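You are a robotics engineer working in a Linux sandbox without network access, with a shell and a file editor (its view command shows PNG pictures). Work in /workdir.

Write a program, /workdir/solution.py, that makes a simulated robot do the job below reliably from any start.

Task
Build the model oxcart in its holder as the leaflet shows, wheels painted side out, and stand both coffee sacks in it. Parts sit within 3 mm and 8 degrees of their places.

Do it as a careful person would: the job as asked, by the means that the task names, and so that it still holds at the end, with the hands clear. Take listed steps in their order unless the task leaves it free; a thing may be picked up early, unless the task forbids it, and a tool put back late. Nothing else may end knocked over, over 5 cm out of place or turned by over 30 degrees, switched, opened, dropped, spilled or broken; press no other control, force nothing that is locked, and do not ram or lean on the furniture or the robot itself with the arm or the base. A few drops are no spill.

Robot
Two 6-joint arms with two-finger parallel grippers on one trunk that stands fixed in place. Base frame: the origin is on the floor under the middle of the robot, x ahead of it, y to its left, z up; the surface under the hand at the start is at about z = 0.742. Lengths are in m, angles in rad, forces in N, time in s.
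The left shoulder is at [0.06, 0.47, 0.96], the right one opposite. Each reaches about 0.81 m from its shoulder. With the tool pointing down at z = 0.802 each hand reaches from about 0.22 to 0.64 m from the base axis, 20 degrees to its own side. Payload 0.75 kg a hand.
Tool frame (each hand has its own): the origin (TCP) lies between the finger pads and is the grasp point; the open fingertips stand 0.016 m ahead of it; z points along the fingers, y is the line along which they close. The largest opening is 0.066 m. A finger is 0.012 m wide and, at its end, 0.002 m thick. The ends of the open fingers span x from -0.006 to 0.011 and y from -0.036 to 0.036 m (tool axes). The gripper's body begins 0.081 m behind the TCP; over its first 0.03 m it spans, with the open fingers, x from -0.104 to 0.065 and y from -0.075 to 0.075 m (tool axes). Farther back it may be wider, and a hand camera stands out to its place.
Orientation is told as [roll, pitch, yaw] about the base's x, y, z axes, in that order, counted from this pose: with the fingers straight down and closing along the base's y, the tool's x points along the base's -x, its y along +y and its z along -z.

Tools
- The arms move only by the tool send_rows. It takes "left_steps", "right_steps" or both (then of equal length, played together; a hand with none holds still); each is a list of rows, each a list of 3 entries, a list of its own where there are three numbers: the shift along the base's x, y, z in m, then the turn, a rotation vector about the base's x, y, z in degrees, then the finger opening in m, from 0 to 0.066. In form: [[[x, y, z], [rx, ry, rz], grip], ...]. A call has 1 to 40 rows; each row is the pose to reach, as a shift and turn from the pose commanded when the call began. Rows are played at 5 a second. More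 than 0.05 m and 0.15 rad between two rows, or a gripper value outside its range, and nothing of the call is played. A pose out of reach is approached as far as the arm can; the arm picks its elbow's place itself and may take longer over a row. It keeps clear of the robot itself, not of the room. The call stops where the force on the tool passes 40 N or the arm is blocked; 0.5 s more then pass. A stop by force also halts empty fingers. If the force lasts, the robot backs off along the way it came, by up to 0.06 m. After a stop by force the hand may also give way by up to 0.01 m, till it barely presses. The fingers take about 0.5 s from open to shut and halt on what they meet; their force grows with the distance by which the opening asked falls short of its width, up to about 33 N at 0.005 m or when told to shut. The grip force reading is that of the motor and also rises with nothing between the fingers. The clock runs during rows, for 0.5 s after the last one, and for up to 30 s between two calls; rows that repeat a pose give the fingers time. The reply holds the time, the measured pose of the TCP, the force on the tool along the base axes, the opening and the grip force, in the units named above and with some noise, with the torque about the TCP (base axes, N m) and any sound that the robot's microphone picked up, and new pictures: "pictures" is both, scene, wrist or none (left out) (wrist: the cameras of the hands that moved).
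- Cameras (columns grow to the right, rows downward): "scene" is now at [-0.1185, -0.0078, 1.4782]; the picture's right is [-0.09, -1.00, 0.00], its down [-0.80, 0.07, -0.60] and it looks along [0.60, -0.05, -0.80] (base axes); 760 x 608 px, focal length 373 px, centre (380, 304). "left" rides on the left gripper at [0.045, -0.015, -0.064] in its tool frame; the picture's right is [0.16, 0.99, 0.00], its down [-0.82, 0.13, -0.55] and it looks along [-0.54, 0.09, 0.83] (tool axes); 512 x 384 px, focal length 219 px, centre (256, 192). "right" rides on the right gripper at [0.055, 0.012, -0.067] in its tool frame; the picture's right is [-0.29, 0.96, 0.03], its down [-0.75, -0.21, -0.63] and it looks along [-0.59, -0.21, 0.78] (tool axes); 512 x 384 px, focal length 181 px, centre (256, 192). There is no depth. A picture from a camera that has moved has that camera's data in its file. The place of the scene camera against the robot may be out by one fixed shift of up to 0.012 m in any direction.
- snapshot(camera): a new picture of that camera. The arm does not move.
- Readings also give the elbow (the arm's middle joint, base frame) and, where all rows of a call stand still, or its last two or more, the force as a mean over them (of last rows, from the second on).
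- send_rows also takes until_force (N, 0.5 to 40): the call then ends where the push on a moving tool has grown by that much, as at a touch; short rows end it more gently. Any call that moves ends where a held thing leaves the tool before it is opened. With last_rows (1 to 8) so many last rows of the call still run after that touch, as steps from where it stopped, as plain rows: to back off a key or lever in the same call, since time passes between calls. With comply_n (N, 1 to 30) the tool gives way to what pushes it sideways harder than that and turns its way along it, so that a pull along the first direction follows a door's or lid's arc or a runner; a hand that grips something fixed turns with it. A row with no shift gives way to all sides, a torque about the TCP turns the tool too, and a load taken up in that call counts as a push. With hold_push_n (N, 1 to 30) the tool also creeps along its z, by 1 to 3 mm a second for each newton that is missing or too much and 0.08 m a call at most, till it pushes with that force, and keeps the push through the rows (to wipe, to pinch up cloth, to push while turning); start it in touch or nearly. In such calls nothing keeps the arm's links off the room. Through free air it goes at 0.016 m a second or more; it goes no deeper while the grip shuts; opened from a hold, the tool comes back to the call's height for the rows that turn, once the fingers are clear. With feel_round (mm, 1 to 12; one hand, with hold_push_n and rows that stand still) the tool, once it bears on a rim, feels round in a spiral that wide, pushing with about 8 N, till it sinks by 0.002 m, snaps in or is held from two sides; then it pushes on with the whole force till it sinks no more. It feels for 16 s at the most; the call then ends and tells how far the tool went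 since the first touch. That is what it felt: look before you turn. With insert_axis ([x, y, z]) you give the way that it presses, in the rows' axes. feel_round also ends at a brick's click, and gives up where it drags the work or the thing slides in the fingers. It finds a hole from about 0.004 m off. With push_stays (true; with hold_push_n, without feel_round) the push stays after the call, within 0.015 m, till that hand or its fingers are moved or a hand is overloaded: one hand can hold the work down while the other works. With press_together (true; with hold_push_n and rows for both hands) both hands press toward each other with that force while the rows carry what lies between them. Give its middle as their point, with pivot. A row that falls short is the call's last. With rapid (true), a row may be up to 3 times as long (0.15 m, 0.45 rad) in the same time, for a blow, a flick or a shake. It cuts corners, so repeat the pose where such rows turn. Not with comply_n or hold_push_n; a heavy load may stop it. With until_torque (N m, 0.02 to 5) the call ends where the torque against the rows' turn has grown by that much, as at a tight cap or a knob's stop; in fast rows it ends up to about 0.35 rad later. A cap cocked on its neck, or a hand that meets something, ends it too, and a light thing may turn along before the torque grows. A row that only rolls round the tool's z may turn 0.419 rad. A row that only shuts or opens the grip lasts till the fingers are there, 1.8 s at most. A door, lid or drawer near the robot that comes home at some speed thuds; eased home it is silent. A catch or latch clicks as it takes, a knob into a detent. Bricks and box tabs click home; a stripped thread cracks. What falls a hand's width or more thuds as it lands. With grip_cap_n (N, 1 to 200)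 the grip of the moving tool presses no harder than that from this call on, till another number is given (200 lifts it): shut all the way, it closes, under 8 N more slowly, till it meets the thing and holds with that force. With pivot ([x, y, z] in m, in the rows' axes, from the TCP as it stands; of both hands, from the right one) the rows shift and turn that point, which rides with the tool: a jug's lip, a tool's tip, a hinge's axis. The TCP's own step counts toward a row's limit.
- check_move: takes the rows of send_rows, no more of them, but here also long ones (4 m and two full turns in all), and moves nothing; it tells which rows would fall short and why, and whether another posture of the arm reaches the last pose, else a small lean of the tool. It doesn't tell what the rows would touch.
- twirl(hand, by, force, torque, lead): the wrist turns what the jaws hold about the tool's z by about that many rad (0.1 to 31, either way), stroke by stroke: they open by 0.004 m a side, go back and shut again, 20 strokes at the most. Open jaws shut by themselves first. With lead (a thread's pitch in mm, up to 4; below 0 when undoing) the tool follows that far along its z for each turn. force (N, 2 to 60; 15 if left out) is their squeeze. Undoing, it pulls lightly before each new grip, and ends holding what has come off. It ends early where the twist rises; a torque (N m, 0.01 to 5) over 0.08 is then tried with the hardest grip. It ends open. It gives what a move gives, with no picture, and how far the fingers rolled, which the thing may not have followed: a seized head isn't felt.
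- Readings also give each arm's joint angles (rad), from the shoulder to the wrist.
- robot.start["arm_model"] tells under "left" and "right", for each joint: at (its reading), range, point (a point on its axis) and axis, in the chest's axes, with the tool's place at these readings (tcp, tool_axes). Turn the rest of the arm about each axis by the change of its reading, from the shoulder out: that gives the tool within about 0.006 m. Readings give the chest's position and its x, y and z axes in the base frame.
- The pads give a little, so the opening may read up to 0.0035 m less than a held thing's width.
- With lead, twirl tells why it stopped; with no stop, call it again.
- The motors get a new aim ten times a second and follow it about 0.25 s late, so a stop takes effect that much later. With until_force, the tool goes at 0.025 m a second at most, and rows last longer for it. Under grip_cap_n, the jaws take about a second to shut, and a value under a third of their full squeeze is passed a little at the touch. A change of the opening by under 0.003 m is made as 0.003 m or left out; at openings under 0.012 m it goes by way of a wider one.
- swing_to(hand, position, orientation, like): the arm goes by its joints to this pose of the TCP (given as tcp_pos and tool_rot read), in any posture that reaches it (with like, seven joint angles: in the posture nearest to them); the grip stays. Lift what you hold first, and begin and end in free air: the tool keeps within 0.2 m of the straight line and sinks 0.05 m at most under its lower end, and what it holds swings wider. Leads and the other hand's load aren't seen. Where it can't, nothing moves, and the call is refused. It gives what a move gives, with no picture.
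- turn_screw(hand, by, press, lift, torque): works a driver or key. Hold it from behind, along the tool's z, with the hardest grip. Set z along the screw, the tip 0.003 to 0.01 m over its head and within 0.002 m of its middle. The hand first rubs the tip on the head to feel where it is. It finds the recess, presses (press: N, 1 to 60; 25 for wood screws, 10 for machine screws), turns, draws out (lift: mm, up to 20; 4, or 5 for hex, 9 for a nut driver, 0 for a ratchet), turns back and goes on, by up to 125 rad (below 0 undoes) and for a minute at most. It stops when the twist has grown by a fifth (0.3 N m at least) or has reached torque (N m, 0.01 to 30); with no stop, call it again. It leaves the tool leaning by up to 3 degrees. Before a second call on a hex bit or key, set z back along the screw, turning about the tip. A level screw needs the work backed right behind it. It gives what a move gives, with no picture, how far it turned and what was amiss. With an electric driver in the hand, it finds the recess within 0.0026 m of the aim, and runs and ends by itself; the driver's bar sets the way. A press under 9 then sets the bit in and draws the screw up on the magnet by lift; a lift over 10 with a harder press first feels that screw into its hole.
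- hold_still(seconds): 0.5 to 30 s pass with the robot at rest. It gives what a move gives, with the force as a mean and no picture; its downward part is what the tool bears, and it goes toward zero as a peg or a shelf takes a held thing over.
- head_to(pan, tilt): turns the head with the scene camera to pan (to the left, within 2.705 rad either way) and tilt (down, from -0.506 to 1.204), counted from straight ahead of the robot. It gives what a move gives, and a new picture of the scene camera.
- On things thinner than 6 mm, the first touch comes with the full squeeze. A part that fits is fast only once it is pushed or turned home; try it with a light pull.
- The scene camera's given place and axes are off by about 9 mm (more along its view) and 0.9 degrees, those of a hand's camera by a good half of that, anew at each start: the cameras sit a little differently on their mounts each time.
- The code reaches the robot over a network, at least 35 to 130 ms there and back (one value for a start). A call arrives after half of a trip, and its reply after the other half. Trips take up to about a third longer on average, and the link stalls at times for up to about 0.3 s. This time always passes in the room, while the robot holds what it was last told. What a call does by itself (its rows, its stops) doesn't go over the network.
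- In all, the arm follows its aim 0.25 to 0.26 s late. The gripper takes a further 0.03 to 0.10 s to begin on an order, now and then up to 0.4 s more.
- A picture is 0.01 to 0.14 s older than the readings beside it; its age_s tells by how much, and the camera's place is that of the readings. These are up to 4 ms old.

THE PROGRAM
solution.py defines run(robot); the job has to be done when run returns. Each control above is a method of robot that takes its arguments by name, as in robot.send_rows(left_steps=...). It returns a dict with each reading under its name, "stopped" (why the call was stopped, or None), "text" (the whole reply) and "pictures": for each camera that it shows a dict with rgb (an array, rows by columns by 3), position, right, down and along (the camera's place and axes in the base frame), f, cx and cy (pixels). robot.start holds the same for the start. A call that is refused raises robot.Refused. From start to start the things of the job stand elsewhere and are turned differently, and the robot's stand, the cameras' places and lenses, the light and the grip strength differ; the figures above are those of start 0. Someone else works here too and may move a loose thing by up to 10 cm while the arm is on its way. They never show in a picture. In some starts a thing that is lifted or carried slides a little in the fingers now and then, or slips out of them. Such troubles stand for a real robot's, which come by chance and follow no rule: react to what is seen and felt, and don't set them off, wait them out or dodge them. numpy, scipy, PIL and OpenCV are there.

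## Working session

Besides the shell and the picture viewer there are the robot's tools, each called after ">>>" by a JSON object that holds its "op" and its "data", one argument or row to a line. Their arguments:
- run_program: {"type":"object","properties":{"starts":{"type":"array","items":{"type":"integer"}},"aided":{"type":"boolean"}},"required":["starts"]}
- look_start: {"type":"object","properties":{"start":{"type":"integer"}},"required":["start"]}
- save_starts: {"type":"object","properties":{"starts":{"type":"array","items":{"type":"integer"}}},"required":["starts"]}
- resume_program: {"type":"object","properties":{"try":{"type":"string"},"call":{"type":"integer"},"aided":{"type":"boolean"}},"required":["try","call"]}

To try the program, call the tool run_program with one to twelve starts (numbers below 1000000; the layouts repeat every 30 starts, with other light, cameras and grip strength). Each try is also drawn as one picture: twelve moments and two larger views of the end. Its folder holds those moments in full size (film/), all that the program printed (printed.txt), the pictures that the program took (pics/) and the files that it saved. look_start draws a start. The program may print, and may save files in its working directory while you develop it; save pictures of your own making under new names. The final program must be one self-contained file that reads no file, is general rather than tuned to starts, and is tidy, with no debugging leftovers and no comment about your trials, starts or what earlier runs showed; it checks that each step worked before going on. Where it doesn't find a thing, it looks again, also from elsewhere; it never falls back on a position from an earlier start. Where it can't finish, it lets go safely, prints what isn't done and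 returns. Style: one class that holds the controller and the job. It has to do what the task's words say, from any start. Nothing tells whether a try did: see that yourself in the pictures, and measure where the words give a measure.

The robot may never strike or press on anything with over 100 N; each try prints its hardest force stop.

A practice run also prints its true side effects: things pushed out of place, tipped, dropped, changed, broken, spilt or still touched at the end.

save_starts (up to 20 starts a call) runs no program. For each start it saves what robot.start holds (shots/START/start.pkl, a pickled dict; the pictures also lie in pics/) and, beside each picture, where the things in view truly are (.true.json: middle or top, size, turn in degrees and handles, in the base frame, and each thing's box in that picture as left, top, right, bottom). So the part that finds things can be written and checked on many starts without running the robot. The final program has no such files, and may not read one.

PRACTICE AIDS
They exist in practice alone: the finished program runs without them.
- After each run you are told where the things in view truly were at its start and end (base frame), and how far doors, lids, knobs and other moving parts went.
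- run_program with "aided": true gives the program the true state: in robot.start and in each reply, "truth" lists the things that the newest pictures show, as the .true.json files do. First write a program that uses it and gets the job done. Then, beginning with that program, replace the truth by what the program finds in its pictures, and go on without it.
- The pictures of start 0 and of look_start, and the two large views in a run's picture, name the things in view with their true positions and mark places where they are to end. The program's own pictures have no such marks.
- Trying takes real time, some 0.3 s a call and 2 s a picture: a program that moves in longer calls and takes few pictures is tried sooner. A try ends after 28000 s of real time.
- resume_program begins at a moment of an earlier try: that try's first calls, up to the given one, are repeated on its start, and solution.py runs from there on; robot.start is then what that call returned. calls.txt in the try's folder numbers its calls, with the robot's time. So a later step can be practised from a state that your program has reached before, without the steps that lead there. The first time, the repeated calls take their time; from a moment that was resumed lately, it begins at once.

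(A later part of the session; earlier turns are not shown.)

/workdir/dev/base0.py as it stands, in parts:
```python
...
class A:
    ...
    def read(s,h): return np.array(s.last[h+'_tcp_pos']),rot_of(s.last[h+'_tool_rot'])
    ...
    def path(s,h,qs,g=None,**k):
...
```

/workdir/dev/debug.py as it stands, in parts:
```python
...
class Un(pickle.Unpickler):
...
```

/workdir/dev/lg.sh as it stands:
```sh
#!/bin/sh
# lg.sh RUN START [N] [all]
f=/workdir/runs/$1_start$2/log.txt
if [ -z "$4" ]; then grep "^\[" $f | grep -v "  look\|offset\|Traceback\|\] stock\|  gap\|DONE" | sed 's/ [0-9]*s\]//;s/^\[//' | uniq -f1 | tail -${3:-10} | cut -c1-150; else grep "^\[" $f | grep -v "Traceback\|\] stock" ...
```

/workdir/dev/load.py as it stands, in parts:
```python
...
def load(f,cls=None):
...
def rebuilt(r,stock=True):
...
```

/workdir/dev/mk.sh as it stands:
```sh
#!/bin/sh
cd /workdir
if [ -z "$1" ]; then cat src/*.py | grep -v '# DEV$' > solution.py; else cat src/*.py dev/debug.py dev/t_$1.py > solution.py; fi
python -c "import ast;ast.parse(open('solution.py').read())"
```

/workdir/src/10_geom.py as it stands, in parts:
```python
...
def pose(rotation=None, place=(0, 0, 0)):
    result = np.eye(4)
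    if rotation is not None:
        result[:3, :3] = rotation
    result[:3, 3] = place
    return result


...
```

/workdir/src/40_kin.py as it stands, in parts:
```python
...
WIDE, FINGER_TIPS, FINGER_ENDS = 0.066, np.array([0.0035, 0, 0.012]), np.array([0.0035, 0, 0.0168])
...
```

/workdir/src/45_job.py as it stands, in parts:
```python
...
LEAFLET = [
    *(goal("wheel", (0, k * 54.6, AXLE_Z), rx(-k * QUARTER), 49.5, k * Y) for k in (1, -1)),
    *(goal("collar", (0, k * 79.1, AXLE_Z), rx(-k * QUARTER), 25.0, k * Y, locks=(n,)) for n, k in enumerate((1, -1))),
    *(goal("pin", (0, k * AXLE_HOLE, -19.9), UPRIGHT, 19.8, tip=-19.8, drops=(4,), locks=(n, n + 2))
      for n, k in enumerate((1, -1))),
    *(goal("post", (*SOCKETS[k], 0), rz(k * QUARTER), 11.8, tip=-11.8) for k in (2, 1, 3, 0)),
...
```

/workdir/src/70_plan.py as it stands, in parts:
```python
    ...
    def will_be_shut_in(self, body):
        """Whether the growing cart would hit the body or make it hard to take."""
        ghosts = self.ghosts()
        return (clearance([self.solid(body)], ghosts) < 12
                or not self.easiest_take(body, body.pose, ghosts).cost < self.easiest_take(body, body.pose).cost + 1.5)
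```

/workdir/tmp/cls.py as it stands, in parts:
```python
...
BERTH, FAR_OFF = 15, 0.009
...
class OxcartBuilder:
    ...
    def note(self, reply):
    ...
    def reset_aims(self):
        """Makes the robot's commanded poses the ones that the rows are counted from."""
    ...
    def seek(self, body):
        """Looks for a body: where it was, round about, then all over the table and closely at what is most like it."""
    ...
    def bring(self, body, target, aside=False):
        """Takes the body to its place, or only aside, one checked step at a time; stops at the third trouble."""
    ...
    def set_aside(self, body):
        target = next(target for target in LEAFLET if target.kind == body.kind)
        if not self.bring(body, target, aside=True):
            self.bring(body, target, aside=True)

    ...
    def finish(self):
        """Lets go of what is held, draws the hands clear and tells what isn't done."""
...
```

```bash
cd /workdir && dev/lg.sh 044 271 601 720; python - <<'E'
import cv2,numpy as np,glob,os
ims=[]
for c in [605,614,615,636,639,642,652,656,660,664,668,671,672,673,675,676]:
    fs=sorted(glob.glob('/workdir/runs/044_start271/v/*.png'),key=lambda f:abs(int(os.path.basename(f)[:-4])-c))
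    im=cv2.imread(fs[0])[...,::-1].copy();im=cv2.resize(im,(384,288));cv2.putText(im,os.path.basename(fs[0]),(3,14),0,.5,(255,255,255));ims.append(im)
cv2.imwrite('/workdir/tmp/m.png',np.vstack([np.hstack(ims[i:i+4]) for i in range(0,16,4)]))
E
```

```text
601 look pin 0.95/0.68 lP58:0.9 lC0:0.0 d [0.0 -0.0 -0.1 -0.1 0.1 -0.0] w [0.0 0.0 0.1]
601 PLAN 5 pin  lL31>pR33>fR-57d4 [262.1 434.6 774.3]
604 look pin 0.92/0.65 lP58:0.9 lC146:0.7 d [-0.6 -0.1 0.7 -0.2 -2.5 0.4] w [-0.1 1.6 -2.7]
611 PLAN 5 pin  pR35>fR-57d4 [361.1 -112.4 757.3]
615 look pin 0.33/0.16 rP62:0.3 rC90:0.9 d [0.0 0.0 0.0 0.0 0.0 0.0] w [0.0 0.0 0.0]
615 TROUBLE the pin isn't where it was
631 SEEK pin True ([323.3 -99.5 738.7] [0.8 -0.6 -0.0]) [(0.81 297) (0.38 243) (0.5 263) (0.46 272) (0.41 245) (0.19 61) (0.15 31) (0.19 17) (0.26 246) (0.1 29)]
631 PLAN 5 pin  pR-33>fR57d4 [323.3 -99.5 738.7]
634 look pin 0.97/0.66 rP61:1.0 rC176:0.7 d [0.6 -0.1 0.2 0.1 0.1 1.4] w [0.6 -0.1 0.2]
638 look pin 0.95/0.65 rP62:1.0 rC176:0.7 rP60:0.9 rC188:0.6 d [0.1 -0.4 -0.2 0.1 0.1 0.0] w [0.1 -0.4 -0.2]
643 look pin 0.70/0.46 rP63:1.0 rC176:0.7 rP60:0.9 rC188:0.8 rP62:0.2 rC167:0.8 d [0.3 -0.9 -0.5 0.1 0.1 0.2] w [0.3 -0.9 -0.5]
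644 gap 23.9 of 10.59
646 TROUBLE the fingers missed the pin
647 PLAN 5 pin  pR-44>fR46d4 [324.3 -100.8 738.2]
650 look pin 0.39/0.24 rP65:0.4 rC325:0.7 d [-11.8 -7.3 -3.8 1.1 1.6 -7.7] w [-11.8 -7.3 -3.8]
657 look pin 0.84/0.51 rP64:0.8 rC324:0.8 rP67:0.9 rC206:0.7 d [2.4 -1.2 3.4 -1.4 -0.9 14.8] w [2.4 -1.2 3.4]
661 look pin 0.65/0.38 rP64:0.8 rC324:0.7 rP67:0.9 rC206:0.8 rP54:0.2 rC177:0.8 d [-0.2 0.3 -0.5 -0.0 -0.0 -0.2] w [-0.2 0.3 -0.5]
662 gap 12.3 of 10.59
664 look pin 0.13/0.05 rP52:0.1 rC347:0.7 d [0.0 0.0 0.0 0.0 0.0 0.0] w [0.0 0.0 0.0]
664 PLAN 5 pin  fR46d4 [315.6 -110.0 770.0]
671 look pin 0.23/0.09 lP46:0.3 lC242:1.0 lP39:0.2 lC268:1.0 rP49:0.2 rC195:0.6 d [0.0 0.0 0.0 0.0 0.0 0.0] w [0.0 0.0 0.0]
673 look pin 0.17/0.07 lP33:0.2 lC270:1.0 rP51:0.1 rC195:0.6 d [0.0 0.0 0.0 0.0 0.0 0.0] w [0.0 0.0 0.0]
673 offset [37.1 2.4 0.4]
673 TROUBLE the pin doesn't show in the hand
674 gap 12.2 of 10.59
676 look pin 0.20/0.09 lP33:0.3 lC269:1.0 rP51:0.1 rC195:0.6 d [0.0 0.0 0.0 0.0 0.0 0.0] w [0.0 0.0 0.0]
676 FAILED pin
676 REVIEW
683 offset [0.0 0.0 0.0]
683 offset [0.0 0.0 0.0]
683 look whee 0.80/0.57 lW135:0.9 lC256:0.8 lW421:0.6 lC224:0.9 lW393:0.9 lC266:0.9 d [-0.4 0.6 0.1 0.3 -0.2 0.2] w [-0.4 0.6 0.1]
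683 offset [0.6 0.9 0.6]
683 offset [0.0 0.0 0.0]
683 offset [0.0 0.0 0.0]
683 look coll 0.96/0.58 lC29:1.0 lC223:0.9 lC24:1.0 lC257:0.8 lC47:0.9 lC267:0.9 d [-0.2 -0.2 0.4 0.3 0.7 -0.9] w [-0.2 -0.2 0.4]
683 offset [2.0 0.9 2.4]
689 look coll 0.87/0.49 lC31:0.9 lC194:0.8 lC40:0.9 lC261:0.9 lC46:0.9 lC283:0.8 d [0.0 -0.1 -0.2 -0.8 0.5 1.0] w [0.0 -0.1 -0.2]
689 offset [2.1 1.0 0.6]
689 PLAN 5 pin  fR46d4 [341.4 -513.3 1085.6]
696 look pin 0.32/0.17 lP15:0.4 lC262:0.8 lP16:0.5 lC274:0.8 rP48:0.2 rC66:0.6 d [0.0 0.0 0.0 0.0 0.0 0.0] w [0.0 0.0 0.0]
698 look pin 0.13/0.05 lP20:0.2 lC274:0.7 rP45:0.1 rC66:0.6 d [0.0 0.0 0.0 0.0 0.0 0.0] w [0.0 0.0 0.0]
698 offset [38.2 2.3 0.3]
698 TROUBLE the pin doesn't show in the hand
699 gap 11.2 of 13.2
701 look pin 0.33/0.15 lP17:0.5 lC274:0.8 rP45:0.2 rC66:0.6 d [0.0 0.0 0.0 0.0 0.0 0.0] w [0.0 0.0 0.0]
701 FAILED pin
701 REVIEW
708 offset [0.6 0.9 0.6]
708 offset [0.6 0.9 0.6]
708 look whee 0.93/0.73 lW65:1.0 lC227:0.8 lW141:0.9 lC122:0.9 lW392:0.9 lC226:0.9 d [0.1 0.8 -0.7 0.0 0.0 0.2] w [0.1 0.8 -0.7]
708 offset [0.2 1.1 0.3]
708 offset [2.1 1.0 0.6]
708 offset [2.1 1.0 0.6]
708 look coll 0.91/0.54 lC0:0.0 lC227:0.8 lC46:0.9 lC125:0.9 lC46:0.9 lC225:0.9 d [-0.6 -0.5 0.3 -0.8 0.5 0.4] w [-0.6 -0.5 0.3]
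708 offset [1.9 0.9 1.3]
708 PLAN 5 pin  fR46d4 [341.7 -513.0 1085.3]
716 look pin 0.44/0.19 lP44:0.4 lC266:0.9 lP43:0.4 lC278:1.0 rP40:0.5 rC181:0.9 d [-0.3 -0.7 1.8 -0.0 3.7 -0.0] w [-1.0 0.1 -1.5]
719 look pin 0.40/0.17 lP41:0.4 lC278:1.0 rP41:0.4 rC184:0.9 d [0.2 -0.4 -1.0 1.0 -1.2 1.0] w [0.2 -0.6 0.9]
719 sag -0.44
720 offset [15.6 1.4 0.5]
```

View /workdir/tmp/m.png

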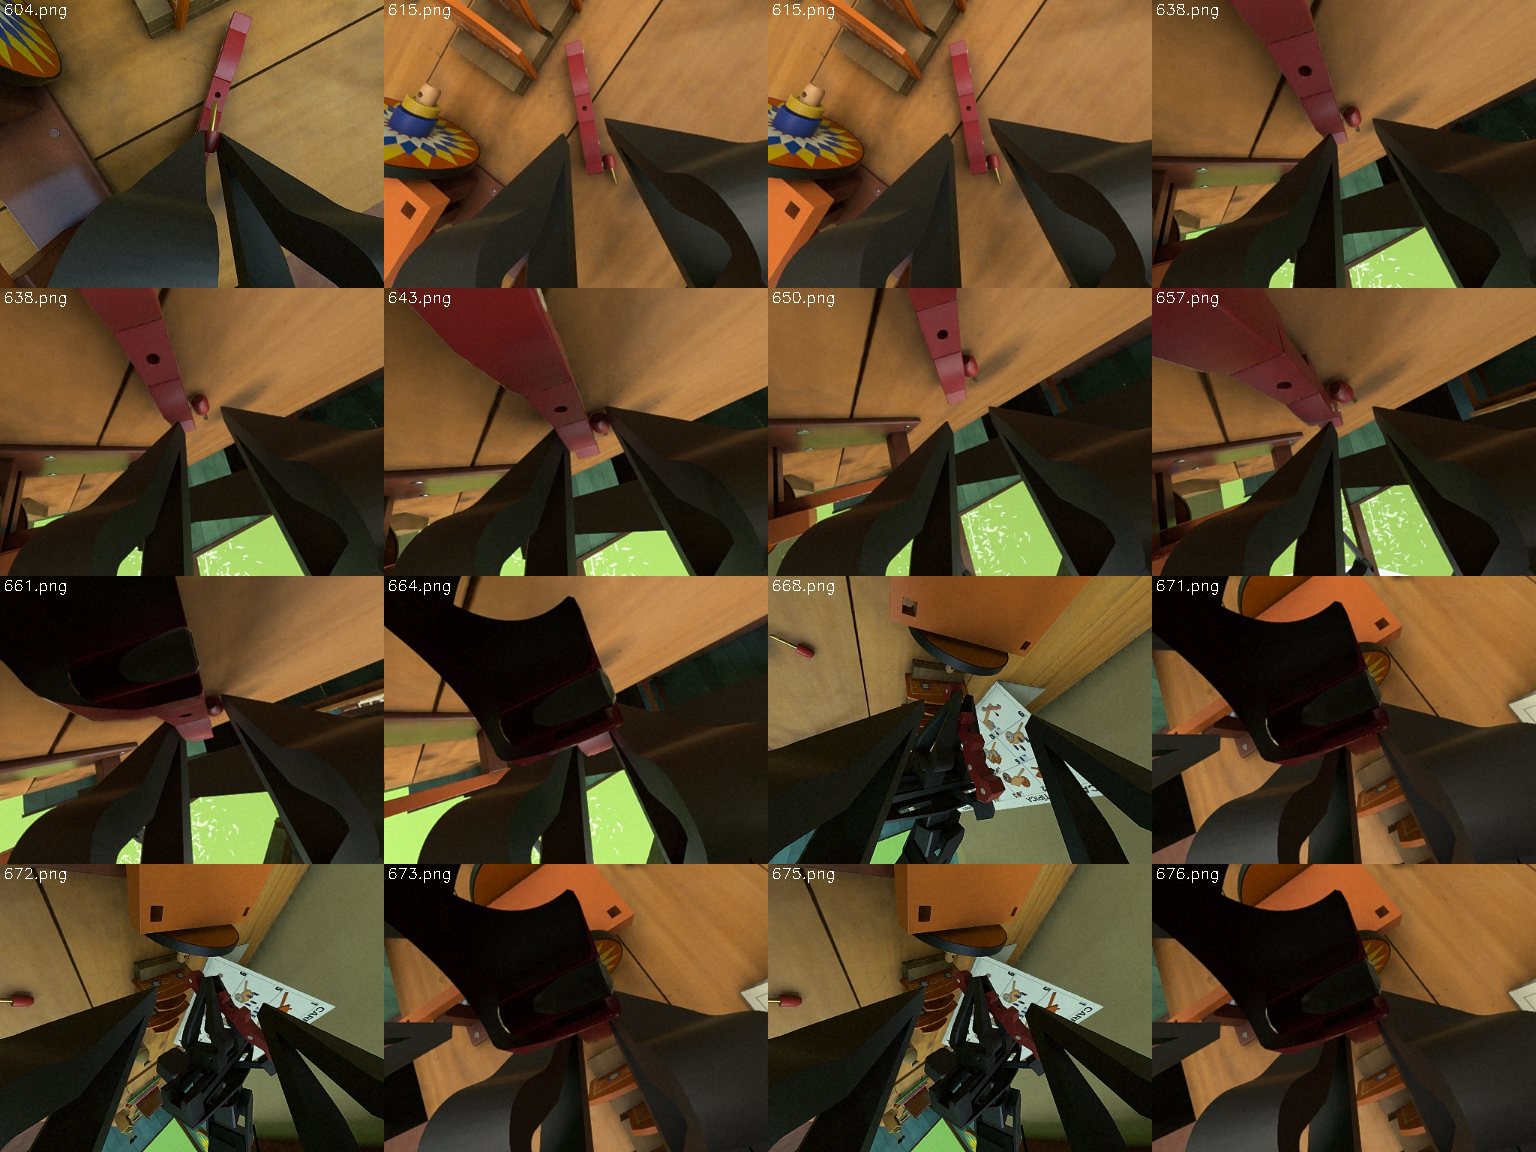

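```bash
cd /workdir && cat runs/041_start295/printed.txt | head; wc -l runs/041_start295/calls.txt; sed -n 60,200p runs/041_start295/calls.txt | awk '{printf "%s:%s ",$1,substr($4,1,2)}'; python - <<'E'
exec(open('/workdir/dev/load.py').read())
b=rebuilt('041_295')
print()
for x in b.bodies: print(x.kind,x.known,None if x.pose is None else (x.pose[:3,3]*1e3).round(), x.kind in('pin','collar','yoke','sack') and b.will_be_shut_in(x))
E
cat src/70_plan.py
```

```text
Setback: no way to reach the collar.
Setback: no way to reach the collar.
Setback: no way to reach the collar.
Setback: no way to reach the collar.
Setback: no way to reach the collar.
Setback: no way to reach the collar.
Setback: no way to reach the collar.
Setback: no way to reach the collar.
Setback: no way to reach the collar.
Setback: no way to reach the collar.
358 runs/041_start295/calls.txt
60:sn 61:se 62:sn 63:se 64:sn 65:se 66:sn 67:se 68:se 69:se 70:sn 71:se 72:sn 73:se 74:se 75:sn 76:se 77:se 78:sn 79:se 80:sn 81:se 82:se 83:se 84:se 85:se 86:sn 87:se 88:se 89:se 90:se 91:se 92:se 93:sn 94:se 95:se 96:sn 97:se 98:sn 99:se 100:se 101:sn 102:se 103:sn 104:se 105:sn 106:se 107:sn 108:se 109:sn 110:se 111:se 112:sn 113:se 114:se 115:se 116:se 117:se 118:se 119:se 120:se 121:se 122:se 123:sn 124:se 125:sn 126:se 127:sn 128:se 129:se 130:se 131:sn 132:se 133:sn 134:se 135:sn 136:se 137:sn 138:se 139:sn 140:se 141:se 142:sn 143:se 144:se 145:se 146:se 147:se 148:se 149:se 150:se 151:se 152:sn 153:se 154:sn 155:se 156:sn 157:se 158:se 159:se 160:sn 161:se 162:sn 163:se 164:sn 165:se 166:se 167:se 168:sn 169:se 170:sn 171:se 172:se 173:sn 174:se 175:se 176:sn 177:se 178:sn 179:se 180:se 181:se 182:se 183:se 184:se 185:se 186:sn 187:se 188:sn 189:se 190:sn 191:se 192:se 193:sn 194:se 195:sn 196:se 197:se 198:se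 199:se 200:se 
base plate True [0. 0. 0.] False
cart True [455. 100. 815.] False
leaflet True [ 527. -228.  769.] False
block True [491. 418. 734.] False
post True [461. 484. 759.] False
post True [481. 440. 758.] False
post True [501. 397. 758.] False
post True [521. 353. 758.] False
rack True [ 414. -171.  734.] False
side board True [ 413. -113.  741.] False
end board True [ 414. -152.  741.] False
side board True [ 415. -190.  741.] False
end board True [ 415. -229.  742.] False
wheel True [266. -71. 733.] False
wheel True [288. 301. 733.] False
yoke True [308. 540. 733.] False
sack True [ 301. -182.  734.] False
sack True [ 336. -307.  735.] False
collar True [487.  37. 734.] True
collar True [ 213. -178.  734.] False
pin True [237. 148. 740.] True
pin True [250.  95. 739.] True
pin True [646. 254. 740.] False

    # ------------------------------------------------------------ planning

    def goal_frame(self, target, height=0.0):
        return self.cart.pose @ pose(target.rotation, (target.place + height * target.way) * self.mm)

    def ghosts(self):
        """The room that the parts still to come will take up, the wheels' way on included."""
        return [(SHAPES[target.kind], scaled(self.goal_frame(target, height), self.tuning[SCALE]))
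                for target in LEAFLET if not self.part_at(target)
                for height in (range(0, 70, 13) if target.kind == "wheel" else [0])]

    def part_at(self, target):
        return next((body for body in self.bodies if body.home is target), None)

    @staticmethod
    def symmetries(kind):
        return np.array([pose(rz(2 * np.pi * k / SYMMETRY[kind])) for k in range(SYMMETRY[kind])])

    def grips(self, body):
        """The tool's poses on the body; the last one is the present grip if it is held."""
        points, tools, widths, costs = GRIPS[body.kind]
        tools, widths = tools.copy(), widths * self.mm
        tools[:, :3, 3] += points * self.mm
        if body.holder:
            tools, widths, costs = np.r_[tools, [inverse(body.pose)]], np.r_[widths, body.holder.width], np.r_[costs, 0]
        return Record(tools=tools, widths=widths, costs=costs, slop=1.5 * (np.arange(len(tools)) >= len(points)))

    def options(self, body, grips, frames, costs=0.0, shifts=np.zeros((1, 3)), shift_costs=0.0, care=1.0):
        """Every way in which an arm reaches the body at these poses, each pose moved by each shift."""
        turned = np.array(frames)[:, None] @ self.symmetries(body.kind)
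        tools = turned[:, :, None] @ grips.tools
        up, height = tools[..., 2, :3], (tools[..., 2, 3] - self.table) / MM
        palm = height + (up @ SHAPES["palm"].corners.T).min(axis=-1)
        up = np.where([0, 1, 0], -np.abs(up), up)
        tips = height + (up @ SHAPES["finger"].corners.T).min(axis=-1) + up[..., 1] * (grips.widths / MM / 2 + 4)
        floor = min(apply(self.solid(body, frames[0])[1], body.shape.corners)[:, 2].min() - self.table, 0) / MM
        frame, variant, grip = np.nonzero((palm > floor + 4 - grips.slop) & (tips > floor - 3 * grips.slop))
        cost = (costs + np.zeros(len(frames)))[frame] + grips.costs[grip]
        cost += 0.1 * np.maximum(12 - palm[frame, variant, grip], 0)
        tools = np.repeat(tools[frame, variant, grip][:, None], len(shifts), axis=1)
        tools[..., :3, 3] += shifts
        cost = cost[:, None] + shift_costs + care * np.array([strain(joints_for(side, tools)) for side in SIDES])
        for tool in body.mishaps:
            cost += 1.5 * np.exp(-(((tools - tool) * [2, 2, 2, 30]) ** 2).sum(axis=(-2, -1)))
        side, row, moved = np.nonzero(np.isfinite(cost))
        return Record(side=side, grip=grip[row], frame=frame[row], tool=tools[row, moved], cost=cost[side, row, moved],
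                      station=frame[row] * len(shifts) + moved, stations=len(frames) * len(shifts), steps={})

    def free_spots(self, body):
        """Spots of the table on which the body is out of the way, the best first, and a cost for how tight each is."""
        spots = np.array(list(itertools.product(np.arange(0.2, 0.56, 0.025), np.arange(-0.5, 0.51, 0.025), [0])))
        spots = spots[self.overhang(spots) < -body.shape.radius * MM]
        space = np.min([distance_to(shape, apply(np.linalg.inv(matrix), spots + (self.table + height) * UP))
                        for shape, matrix in self.scenery(body) + self.ghosts() for height in (0.005, 0.07)], axis=0)
        tightness = np.maximum(50 + body.shape.radius - space, 0) + self.rng.uniform(0, 20, len(spots))
        costs = tightness / 25 + np.abs(spots[:, 1])
        order = np.array([index for index in np.argsort(costs) if space[index] > 10 + np.median(body.shape.half)], int)
        cells = (spots[order, :2] + MM) // np.where(np.abs(spots[order, 1:2]) < 0.15, 0.05, 0.1) @ [1, 100]
        order = order[np.sort(np.unique(cells + 0.5 * (np.abs(spots[order, 1]) < 0.15), return_index=True)[1])]
        return spots[order], costs[order] - costs.min(initial=9)

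    def rest_options(self, body, grips):
        """The ways to lay the body down on a free spot of the table."""
        lies = [(rz(angle * DEG) @ rotation, 3 * number) for number, (rotation, period) in
                enumerate(LIES[body.kind][:2 if body.kind == "collar" else 1]) for angle in range(0, period, 20)]
        dislike = 8 * (body.kind in ("post", "side board", "end board"))
        return self.options(body, grips, [self.resting(body.shape, rotation, self.table * UP) for rotation, _ in lies],
                            np.array([cost + dislike for _, cost in lies]), *self.free_spots(body))

    def hand_room(self, side, tool, gap, obstacles):
        """The room in mm round the fingers and round the rest of the arm."""
        joints = joints_for(side, tool)
        if not np.isfinite(joints).all():
            return -99, -99
        solids = arm_solids(side, joints, gap)
        return clearance(solids[:2], obstacles, 4), self.room(solids[2:4], obstacles, 12)

    def way_out(self, side, tool, gap, obstacles, ways, slop, load=None, hindrances=()):
        """The first of the ways (lists of shifts) that is clear for hand and load, and a cost for how tight it is."""
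        for shifts in ways:
            cost, joints = 0.0, joints_for(side, np.array([tool, shift(shifts[-1]) @ tool]))
            stops = np.vstack([np.linspace(a, b, 2 + int(norm(b - a) / 0.012))
                               for a, b in zip([0.003 * unit(shifts[0]), *shifts], shifts)])
            for stop in stops if np.abs(joints[1] - joints[0]).max() < 0.8 else ():
                fingers, palm = self.hand_room(side, shift(stop) @ tool, gap, obstacles)
                if fingers < 1 - slop or palm < 4 - slop or (
                        load and clearance([(load[0], shift(stop) @ load[1])], hindrances, 3) < 1):
                    break
                cost = max(cost, 0.7 * max(2.5 - fingers, 0) + 0.2 * (12 - palm))
            else:
                if np.abs(joints[1] - joints[0]).max() < 0.8:
                    return shifts, cost
        return None, np.inf

    def station(self, body, grips, options, index, obstacles, target=None, taking=False):
        """Works out one option: how the hand comes and goes, both empty and loaded."""
        side, grip, tool = SIDES[options.side[index]], options.grip[index], options.tool[index]
        action = self.pick if taking else self.lay_down if not target else self.sweep if target.swept else self.fit_in
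        step = Record(action=action, arm=self.arms[side], tool=tool, frame=tool @ inverse(grips.tools[grip]),
                      cost=np.inf, width=grips.widths[grip], target=target,
                      drop=target.drops[options.frame[index]] if target and not taking else 0)
        solid, slop = self.solid(body, step.frame), grips.slop[grip]
        back, level = -tool[:3, 2], unit(-tool[:3, 2] * [1, 1, 0])
        ways = [[0.04 * back], [0.04 * UP], [0.04 * unit(back + level)], [0.018 * back, 0.018 * back + 0.04 * UP]]
        for slack, dislike in ((0.007, 0), (0.004, 1)) if taking else ((0.005, 0), (0.003, 0.5)):
            step.opening = min(step.width + 2 * slack, WIDE)
            fingers, palm = self.hand_room(side, tool, step.opening, obstacles + [solid])
            if fingers > -0.5 - slop and palm > 4 - slop:
                step.empty, cost = self.way_out(side, tool, step.opening, obstacles + [solid],
                                                ways[:3 if taking else 4], slop)
                step.cost = cost + dislike
                if np.isfinite(cost):
                    break
        if np.isfinite(step.cost):
            ways = [[0.035 * UP], *([0.007 * UP, 0.01 * UP + 0.06 * rz(a) @ level] for a in (0, -0.8, 0.8))]
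            hindrances = obstacles
            if target:
                way = self.cart.pose[:3, :3] @ target.way
                inside = max((self.goal_frame(target, target.depth) - step.frame)[:3, 3] @ way, 0)
                ways = [[(inside + 0.016) * way], [(inside + 0.003) * way, (inside + 0.005) * way + 0.025 * UP]]
                fitted = [other for other in self.bodies if other.entered]
                hindrances = self.scenery(body, self.cart, *target.swept, *fitted)
            elif body.stocked and taking:
                ways, hindrances = ways[:1], []
            step.loaded, cost = self.way_out(side, tool, step.width, obstacles, ways, slop, solid, hindrances)
            step.cost += cost / 2
        return step

    def meeting(self, body, grips, giver, given, variant, taken):
        """Works out where and how one hand passes the body to the other."""
        sides = SIDES[giver], SIDES[1 - giver]
        tools = grips.tools[given], self.symmetries(body.kind)[variant] @ grips.tools[taken]
        gaps = np.minimum(grips.widths[[given, taken]] + [0.01, 0.014], WIDE)
        step = Record(action=self.hand_over, arm=self.arms[sides[1]], width=grips.widths[taken], opening=gaps[1],
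                      cost=np.inf)
        for backs in ((0, 0), (0, 0.012), (0.012, 0), (0, 0.035), (0.035, 0)):
            drawn = [tool @ shift(-back * Z) for tool, back in zip(tools, backs)]
            first, second = (fingers_at(tool, gap) + [(SHAPES["palm"], scaled(tool))] for tool, gap in zip(drawn, gaps))
            if (clearance(first, second, 7) < 6 - grips.slop[given]
                    or clearance(second, [self.solid(body, np.eye(4))], 3) < 2):
                return step
        frames = np.array([pose(turn(unit(self.rng.normal(size=3)) * self.rng.uniform(0, 1) ** 0.4 * np.pi))
                           for _ in range(800)] * 8)
        frames[:, :3, 3] = self.rng.uniform([0.26, -0.25, 0.08], [0.5, 0.25, 0.22], (len(frames), 3)) + self.table * UP
        frames = frames[self.overhang(frames[:, :3, 3]) < -0.02]
        joints = [joints_for(side, frames @ tool) for side, tool in zip(sides, tools)]
        over = apply(inverse(self.cart.pose), frames[:, :3, 3])
        cost = sum(strain(joints_for(side, frames @ tool @ shift(-back * Z)))
                   for side, tool in zip(sides, tools) for back in (0, 0.04))
        cost += 8 * (frames[:, 2, 3] - self.table) + 0.7 * ((np.abs(over[:, 1]) < 0.08) & (over[:, 0] > -0.24))
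        cost += 25 * np.maximum(self.overhang(frames[:, :3, 3]) + 0.11, 0)
        cost += 0.15 * sum(np.nan_to_num(np.abs(angles[:, 3])) for angles in joints)
        obstacles = self.scenery(body)
        for index in np.argsort(cost)[:40]:
            if np.isfinite(cost[index]):
                movers = [arm_solids(side, angles[index], WIDE)[:4] for side, angles in zip(sides, joints)]
                movers.append([self.solid(body, frames[index])])
                if all(self.room(solids, obstacles, 26) > 25 for solids in movers):
                    step.frame, step.tool = frames[index], frames[index] @ tools[1]
                    step.cost, step.empty = max(cost[index] - 3, 0) / 2, [-0.04 * step.tool[:3, 2]]
                    break
        return step

    def choices(self, body, target):
        """All that may be done with the body on its way to the target."""
        grips = self.grips(body)
        lay = self.rest_options(body, grips)
        turned = self.symmetries(body.kind)[:, None] @ grips.tools
        facing = dot(grips.tools[:, None, None, :3, 2], turned[..., :3, 2])
        apart = norm((grips.tools[:, None, None] - turned) @ [*FINGER_TIPS, 1])
        passing = np.where((facing < 0.35) & (apart > 0.02), 7 + 2 * np.maximum(facing + 0.4, 0) + grips.costs, np.inf)
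        passing[..., grips.slop > 0] = np.inf
        retaking = self.taking_cost(lay) + np.where(grips.slop[lay.grip] > 0, np.inf, 6)
        take = Record(**{**vars(lay), "cost": retaking, "steps": {}})
        fit = self.options(body, grips, [self.goal_frame(target, drop) for drop in target.drops],
                           np.array(target.drops) / 8, care=2.5)
        return Record(grips=grips, lay=lay, take=take, fit=fit, passing=np.array([passing, passing]), meetings={})

    @staticmethod
    def taking_cost(options):
        """A camera that hangs below the fingers sees little of what they are to take."""
        return options.cost + 1.5 * np.maximum(-options.tool[:, 2, 0], 0)

    @staticmethod
    def prospects(choices):
        """The cost still to come for each hand and grip, and for each place of rest, by the number of new grips."""
        lay, take, fit = choices.lay, choices.take, choices.fit
        holds, rests = [np.full((2, len(choices.grips.tools)), np.inf)], []
        np.minimum.at(holds[0], (fit.side, fit.grip), fit.cost)
        for _ in range(REGRIPS):
            rests.append(np.full(lay.stations, np.inf))
            np.minimum.at(rests[-1], take.station, take.cost + holds[-1][take.side, take.grip])
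            hold = np.minimum(holds[-1], (choices.passing + holds[-1][::-1, None, None]).min(axis=(2, 3)))
            np.minimum.at(hold.ravel(), lay.side * hold.shape[1] + lay.grip, lay.cost + rests[-1][lay.station])
            holds.append(hold)
        return holds, rests

    def plan(self, body, target, aside=False):
        """The cheapest clear chain of steps that takes the body to the target, by way of the table if aside."""
        choices = self.choices(body, target)
        grips, lay, take, fit = choices.grips, choices.lay, choices.take, choices.fit
        first = self.options(body, grips, [self.where(body)])
        first.cost = self.taking_cost(first)
        near, later = self.scenery(body), self.scenery(body) + self.ghosts()

        def choose(options, costs, *details):
            index = costs.argmin() if len(costs) else None
            if index is None or not np.isfinite(costs[index]):
                raise Trouble("no way to bring the " + body.kind)
            if index not in options.steps:
                options.steps[index] = self.station(body, grips, options, index, *details)
                options.cost[index] += options.steps[index].cost
                surprises.append(options.steps[index].cost)
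            chain.append(options.steps[index])
            return options.side[index], options.grip[index], options.station[index]

        for tries in range(1500):
            (holds, rests), chain, surprises = self.prospects(choices), [], [0.0]
            if aside:
                holds[-1][:] = np.inf
                np.minimum.at(holds[-1], (lay.side, lay.grip), lay.cost + rests[-1][lay.station])
            if body.holder:
                side, grip = SIDES.index(body.holder.side), len(grips.tools) - 1
            else:
                side, grip, _ = choose(first, first.cost + holds[-1][first.side, first.grip], near, body.entered, True)
            for left in range(REGRIPS - 1, -2, -1):
                if np.isinf(sum(surprises)):
                    break
                fitting = np.where((fit.side == side) & (fit.grip == grip), fit.cost, np.inf)
                forced = aside and left == REGRIPS - 1
                if left < 0 or not forced and holds[0][side, grip] <= holds[left + 1][side, grip]:
                    choose(fit, fitting, near, target)
                    break
                laying = np.where((lay.side == side) & (lay.grip == grip), lay.cost + rests[left][lay.station], np.inf)
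                passing = choices.passing[side, grip] + holds[left][1 - side]
                if forced or laying.min(initial=np.inf) <= passing.min():
                    spot = choose(lay, laying, near)[2]
                    taking = np.where(take.station == spot, take.cost + holds[left][take.side, take.grip], np.inf)
                    side, grip, _ = choose(take, taking, later if aside else near, None, True)
                else:
                    key = (side, grip, *np.unravel_index(passing.argmin(), passing.shape))
                    if key not in choices.meetings:
                        choices.meetings[key] = self.meeting(body, grips, *key)
                        choices.passing[key] += choices.meetings[key].cost
                        surprises.append(choices.meetings[key].cost)
                    chain.append(choices.meetings[key])
                    side, grip = 1 - side, key[3]
            if sum(surprises) <= 0.3 + 0.02 * tries:
                self.tries = tries  # DEV
                return chain
        raise Trouble("no way to bring the " + body.kind)

    def rough_room(self, tools, gap, obstacles, far=15.0):
        """About how much room in mm the hand has at each of many poses."""
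        hand = fingers_at(np.eye(4), gap) + [(SHAPES["palm"], scaled(np.eye(4)))]
        probes = np.vstack([apply(matrix, np.r_[shape.corners, shape.probes[::12]]) for shape, matrix in hand])
        points = probes @ tools[:, :3, :3].transpose(0, 2, 1) + tools[:, None, :3, 3]
        room = np.minimum((points[..., 2] - self.table) / MM, far)
        for shape, matrix in obstacles:
            local = apply(np.linalg.inv(matrix), points)
            near = (np.abs(local - shape.middle) < shape.half + far).all(axis=-1)
            room[near] = np.minimum(room[near], distance_to(shape, local[near]))
        return room[:, probes[:, 2] < 0].min(axis=1)

    def touches(self, tools, stroke, obstacles):
        """The arms and tool poses from which the shut hand can make a stroke, those with most room first."""
        found = []
        for side in SIDES:
            cost = sum(strain(joints_for(side, shift(way) @ tools)) / 2 for way in (0, stroke))
            cost += 2 * np.maximum(-tools[:, 2, 0], 0)
            index = np.flatnonzero(np.isfinite(cost))[:800]
            rooms = np.minimum(*(self.rough_room(shift(way) @ tools[index], 0, obstacles) for way in (0, stroke)))
            found += [(cost[k] - room, side, k) for k, room in zip(index, rooms) if room > 2]
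        return [(self.arms[side], tools[k]) for _, side, k in sorted(found)[:12]]

    def plan_drag(self, body, strokes):
        """How the shut fingers can draw a body over the table by one of the strokes, the earlier the better."""
        group = [body] + self.carried(body)
        solid, obstacles, others = self.solid(body), self.scenery(body), self.scenery(*group)
        points = apply(solid[1], body.shape.core + np.outer((0, 50, -50) if body.kind == "yoke" else 0, X))
        points[:, 2] = apply(solid[1], body.shape.corners)[:, 2].min() + (0.011 if body.shape.radius > 40 else 0.003)
        hooked = body.kind == "collar" and abs(body.pose[2, 2]) > 0.9
        points[:, 2] += 0.002 * hooked
        angles = self.rng.uniform([-np.pi, 0.35 * hooked, -np.pi], [np.pi, 1, np.pi], (20000, 3))
        axes = np.array([pose(aim(heading, lean ** 0.6, roll)) for heading, lean, roll in angles]) @ shift(-FINGER_ENDS)
        for stroke, point in itertools.product(strokes, points):
            trail = [(body.shape, shift(u * stroke + 0.003 * UP) @ solid[1]) for u in np.linspace(0.2, 1, 5)]
            if clearance(trail, others, 1) < 0:
                continue
            behind = 0 if hooked else 0.207 - 0.2 * free_way([solid], point - 0.2 * unit(stroke), [point])[0]
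            for arm, tool in self.touches(shift(point - behind * unit(stroke)) @ axes, stroke, others):
                for _ in range(0 if hooked else 20):
                    if clearance(fingers_at(tool, 0), [self.solid(other) for other in group], 4) < 3:
                        tool = shift(-0.003 * unit(stroke)) @ tool
                ways = [[0.008 * UP, 0.008 * UP + 0.03 * way] for way in (UP, -tool[:3, 2], unit(stroke))]
                empty = self.way_out(arm.side, tool, 0, obstacles, ways, 1.5)[0]
                if empty and self.way_out(arm.side, tool, 0, others, [[stroke, *(stroke + empty)]], 1.5)[0]:
                    return Record(action=self.drag, arm=arm, tool=tool, frame=body.pose, stroke=stroke, empty=empty,
                                  cost=0)
        raise Trouble("no way to reach the " + body.kind)

    def strokes_into_the_open(self, body):
        """Shifts by how open they leave a body: those that will do, those that help, and those that only stir it."""
        strokes = np.array([rz(angle * DEG) @ [length, 0, 0]
                            for length in (0.11, 0.07, 0.045, 0.025) for angle in range(0, 360, 20)])
        core, obstacles = apply(self.solid(body)[1], body.shape.core), self.scenery(body)
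        axes = [pose(aim(heading * DEG, lean * DEG)) for heading in range(0, 360, 15) for lean in (5, 20, 30, 40, 50)]

        def openness(point):
            tools = shift(point) @ axes @ shift(-FINGER_TIPS)
            tools = tools[np.isfinite([joints_for(side, tools) for side in SIDES]).any(axis=(0, 2))]
            return np.exp(self.rough_room(tools, 0.03, obstacles, 10) / 4).sum()

        merits = np.array([openness(core + stroke) * self.rng.uniform(1, 1.3) for stroke in strokes])
        self.tried = merits, openness(core)  # DEV
        strokes, merits = strokes[np.argsort(-merits)], -np.sort(-merits)
        return np.split(strokes, np.searchsorted(-merits, -openness(core) * np.array([2, 1.3, 0.3]) - [60, 0, 0]))[:3]

    def plan_sweep(self, body, strokes):
        """How the yoke, held upright, can sweep a small body along one of the strokes where no finger gets to it."""
        yoke = next(other for other in self.bodies if other.kind == "yoke")
        small = [other for other in self.bodies
                 if other.kind in ("pin", "collar") and other.known and not other.entered]
        if yoke.entered or not yoke.known or body.kind not in ("pin", "collar"):
            raise Trouble("nothing to sweep the " + body.kind + " with")
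        solid, obstacles = self.solid(body), self.scenery(yoke, *small)
        start = apply(solid[1], body.shape.core) * [1, 1, 0] + (self.table + 0.001) * UP
        for stroke, angle in itertools.product(strokes, (0, 180, 90, 270, 20, 160, 200, 340, 70, 110, 250, 290)):
            way = stroke + 0.015 * unit(stroke)
            end = pose(rz(bearing(way) + angle * DEG) @ ry(QUARTER), start + stroke - 0.018 * unit(way))
            frame, shares = end @ shift(-YOKE_END * self.mm), np.linspace(0, 1, 12)
            movers = [self.solid(yoke, shift(-1.1 * u * way) @ frame) for u in shares]
            movers += [(body.shape, shift((0.3 + 0.7 * u) * stroke) @ solid[1]) for u in shares]
            if clearance(movers, obstacles, 4) > 3:
                local = inverse(self.cart.pose) @ frame
                swept = [other for other in small if clearance(movers, [self.solid(other)]) < 2]
                target = goal("yoke", local[:3, 3] / self.mm, local[:3, :3], (norm(way) - 0.016) / self.mm,
                              -unit(way) @ self.cart.pose[:3, :3], swept=swept)
                if np.isfinite(self.easiest_take(yoke, frame, target=target).cost):
                    return Record(action=self.rake, arm=None, yoke=yoke, target=target)
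        raise Trouble("no way to reach the " + body.kind)

    def plan_freeing(self, body, at_any_rate):
        """How to get a body out into the open, or at any rate into another pose."""
        choices = self.strokes_into_the_open(body)[:2 + at_any_rate]
        for strokes, planner in itertools.product(choices, (self.plan_drag, self.plan_sweep)):
            with contextlib.suppress(Trouble):
                return planner(body, strokes)
        raise Trouble("no way to reach the " + body.kind)

    def hindrance(self, body, target):
        """The loose thing beside the target but for which the body could be brought there, if there is one."""
        way = [self.solid(body, self.goal_frame(target, height)) for height in (0, target.depth + 10)]
        loose = [other for other in self.bodies if other.kind in LIES and other.known
                 and other is not body and not (other.entered or other.stocked)]
        gaps = [clearance(way, [self.solid(other)], 60) for other in loose]
        for other in (loose[index] for index in np.argsort(gaps) if gaps[index] < 50):
            group = [other] + self.carried(other)
            for member in group:
                member.known = False
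            try:
                self.plan(body, target)
                return other
            except Trouble:
                continue
            finally:
                for member in group:
                    member.known = True
        return None

    def strokes_aside(self, stand):
        """Short shifts that take a stand away from the growing cart but leave it about where it stood."""
        if stand.origin is None:
            stand.origin = self.middle(stand)
        solids, ghosts = [self.solid(body) for body in [stand] + self.carried(stand)], self.ghosts()
        strokes = [rz(bearing(stand.pose[:, 0]) + (face + skew) * DEG) @ [length, 0, 0]
                   for length in (0.028, 0.014) for face in range(0, 360, 90) for skew in (-20, 0, 20)]
        strokes = [stroke for stroke in strokes if norm(self.middle(stand) + stroke - stand.origin) < 0.043]
        gains = np.array([clearance([(shape, shift(stroke) @ matrix) for shape, matrix in solids], ghosts, 80)
                          for stroke in strokes]) - clearance(solids, ghosts, 80)
        return [strokes[index] + IDLE_STROKE * unit(strokes[index]) for index in np.argsort(-gains) if gains[index] > 4]

    def easiest_take(self, body, frame, ghosts=(), target=None):
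        """The best of the plainest ways to take the body at this pose."""
        grips, obstacles, best = self.grips(body), [*self.scenery(body), *ghosts], Record(cost=np.inf)
        options = self.options(body, grips, [frame])
        costs = self.taking_cost(options)
        for index in np.argsort(costs)[:200 if target else 40]:
            if costs[index] < best.cost:
                step = self.station(body, grips, options, index, obstacles, target, True)
                step.cost += costs[index]
                best = step if step.cost < best.cost else best
        return best

    def choose_part(self, target):
        """The free part for the target that leaves the best ones for the like targets."""
        targets = [target] + [other for other in LEAFLET
                              if other.kind == target.kind and other is not target and not self.part_at(other)]
        bodies = [body for body in self.bodies if body.kind == target.kind and not body.home]
        costs = np.full((len(targets), len(bodies)), 60.0)
        for row, other in zip(costs, targets):
            choices = self.choices(bodies[0], other)
            hold = self.prospects(choices)[0][2]
            for number, body in enumerate(bodies):
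                if body.known:
                    first = self.options(body, choices.grips, [self.where(body)])
                    row[number] = (self.taking_cost(first) + hold[first.side, first.grip]).min(initial=60)
        begun = np.array([bool(body.holder) or body.entered is target for body in bodies])
        costs[0] = 1.01 * costs[0] + [8 * body.setbacks for body in bodies] - 99 * begun
        costs[0] += [20 * bool(body.stocked and np.isinf(self.easiest_take(body, body.pose).cost)) for body in bodies]
        return bodies[min(itertools.permutations(range(len(bodies))), key=lambda order: costs[:, order].trace())[0]]

    def will_be_shut_in(self, body):
        """Whether the growing cart would hit the body or make it hard to take."""
        ghosts = self.ghosts()
        return (clearance([self.solid(body)], ghosts) < 12
                or not self.easiest_take(body, body.pose, ghosts).cost < self.easiest_take(body, body.pose).cost + 1.5)
```

```bash
cd /workdir && python dev/near.py 041_295 470 30 740 70 60 170 500
```

```text
26 134 134
```

View /workdir/tmp/m.png

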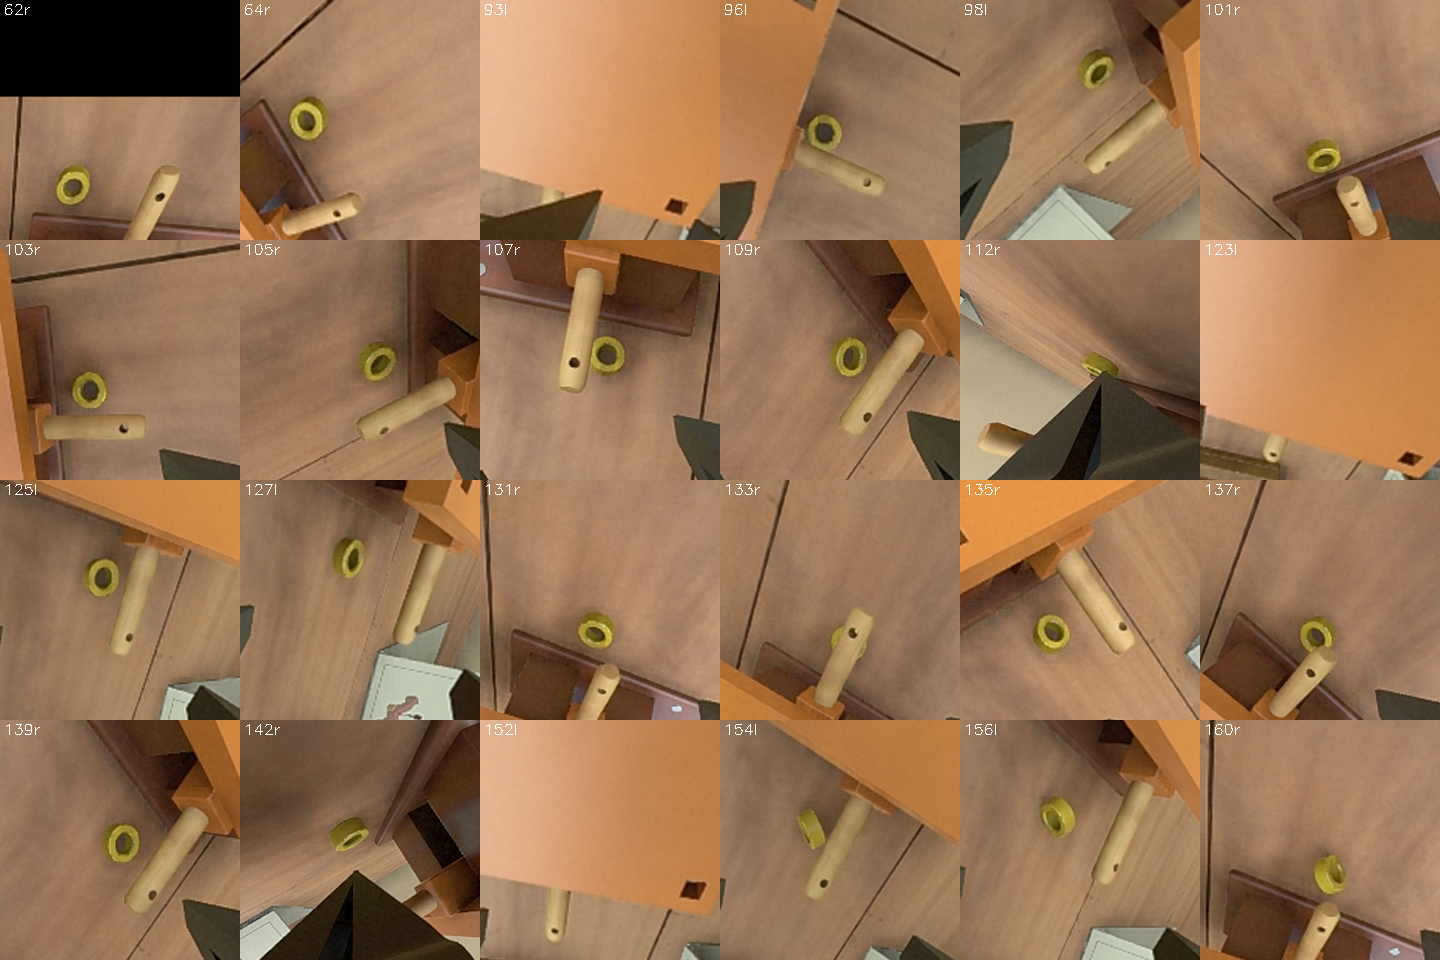

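```bash
cd /workdir && cat > dev/t_res.py <<'E'
def test(b):
    global LIMIT,UNTIL
    LIMIT,UNTIL=14,7000
    with open('/workdir/tmp/rebuilt_041_295.pkl','rb') as f: st=Un(f).load()
    vars(b).update(st);b.troubles=0;ROBOT.n=164;b.note(ROBOT.start);b.berth=BERTH
    for a in b.arms.values(): a.grip=WIDE;a.held=None
    b.reset_aims()
    x=[x for x in b.bodies if x.kind=='collar'][0]
    b.seek(x);b.set_aside(x)
    t=LEAFLET[3];b.bring(x,t)
    b.finish()
E
dev/mk.sh res
```

```text
(no output)
```

>>> {"op": "resume_program", "data": {
  "try": "041_start295",
  "call": 164,
  "aided": true
}}

```text
start 295: the program ran to its end; ended at 555 s after 17 calls; force stops 0; side effects: none; picture: runs/045_start295/film.png
truly, at the start (base frame, m): painted wheel middle [0.29, 0.301, 0.746], turned -96.0 degrees; axle collar middle [0.491, 0.039, 0.738], turned 69.0 degrees; painted wheel middle [0.271, -0.069, 0.746], turned -99.0 degrees; axle collar middle [0.218, -0.176, 0.738], turned 117.0 degrees; grooved post middle [0.461, 0.485, 0.784], turned 115.0 degrees; grooved post middle [0.482, 0.441, 0.784], turned 115.0 degrees; grooved post middle [0.502, 0.398, 0.784], turned 115.0 degrees; grooved post middle [0.522, 0.354, 0.784], turned 115.0 degrees; linchpin middle [0.238, 0.147, 0.74], turned 132.0 degrees; linchpin middle [0.253, 0.093, 0.74], turned -179.0 degrees; side board middle [0.417, -0.111, 0.769], turned 1.0 degrees; side board middle [0.419, -0.188, 0.769], turned 1.0 degrees; end board middle [0.418, -0.15, 0.769], turned -179.0 degrees; end board middle [0.42, -0.226, 0.769], turned -179.0 degrees; ox yoke middle [0.308, 0.54, 0.745], turned 37.0 degrees; little coffee sack middle [0.305, -0.181, 0.768], turned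 128.0 degrees
truly, at the end (base frame, m): painted wheel middle [0.29, 0.301, 0.746], turned -96.0 degrees; axle collar middle [0.455, 0.027, 0.744], turned 139.0 degrees; painted wheel middle [0.271, -0.069, 0.746], turned -99.0 degrees; grooved post middle [0.461, 0.485, 0.784], turned 115.0 degrees; grooved post middle [0.482, 0.441, 0.784], turned 115.0 degrees; grooved post middle [0.502, 0.398, 0.784], turned 115.0 degrees; grooved post middle [0.522, 0.354, 0.784], turned 115.0 degrees; linchpin middle [0.238, 0.147, 0.74], turned 132.0 degrees; linchpin middle [0.253, 0.093, 0.74], turned -179.0 degrees; side board middle [0.417, -0.111, 0.769], turned 1.0 degrees; side board middle [0.419, -0.188, 0.769], turned 1.0 degrees; end board middle [0.418, -0.15, 0.769], turned -179.0 degrees; end board middle [0.42, -0.226, 0.769], turned -179.0 degrees; ox yoke middle [0.328, 0.423, 0.745], turned -60.0 degrees; little coffee sack middle [0.305, -0.181, 0.768], turned 128.0 degrees; little coffee sack middle [0.342, -0.305, 0.768], turned -163.0 degrees
Setback: no way to reach the collar.
Setback: no way to reach the collar.
Setback: no way to reach the collar.
co~*** FAILED Setback: no way to reach the collar.
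Setback: no way to reach the collar.
Setback: no way to reach the collar.
co~*** FAILED Setback: no way to reach the collar.
Setback: no way to reach the collar.
Setback: no way to reach the collar.
co*** FAILED Not done: wheel, wheel, collar, collar, pin, pin, post, post, post, post, side board, side board, end board, end board, yoke, pin, sack, sack.
calls 181 clock 555 real 492 wait 45 cpu 408
```

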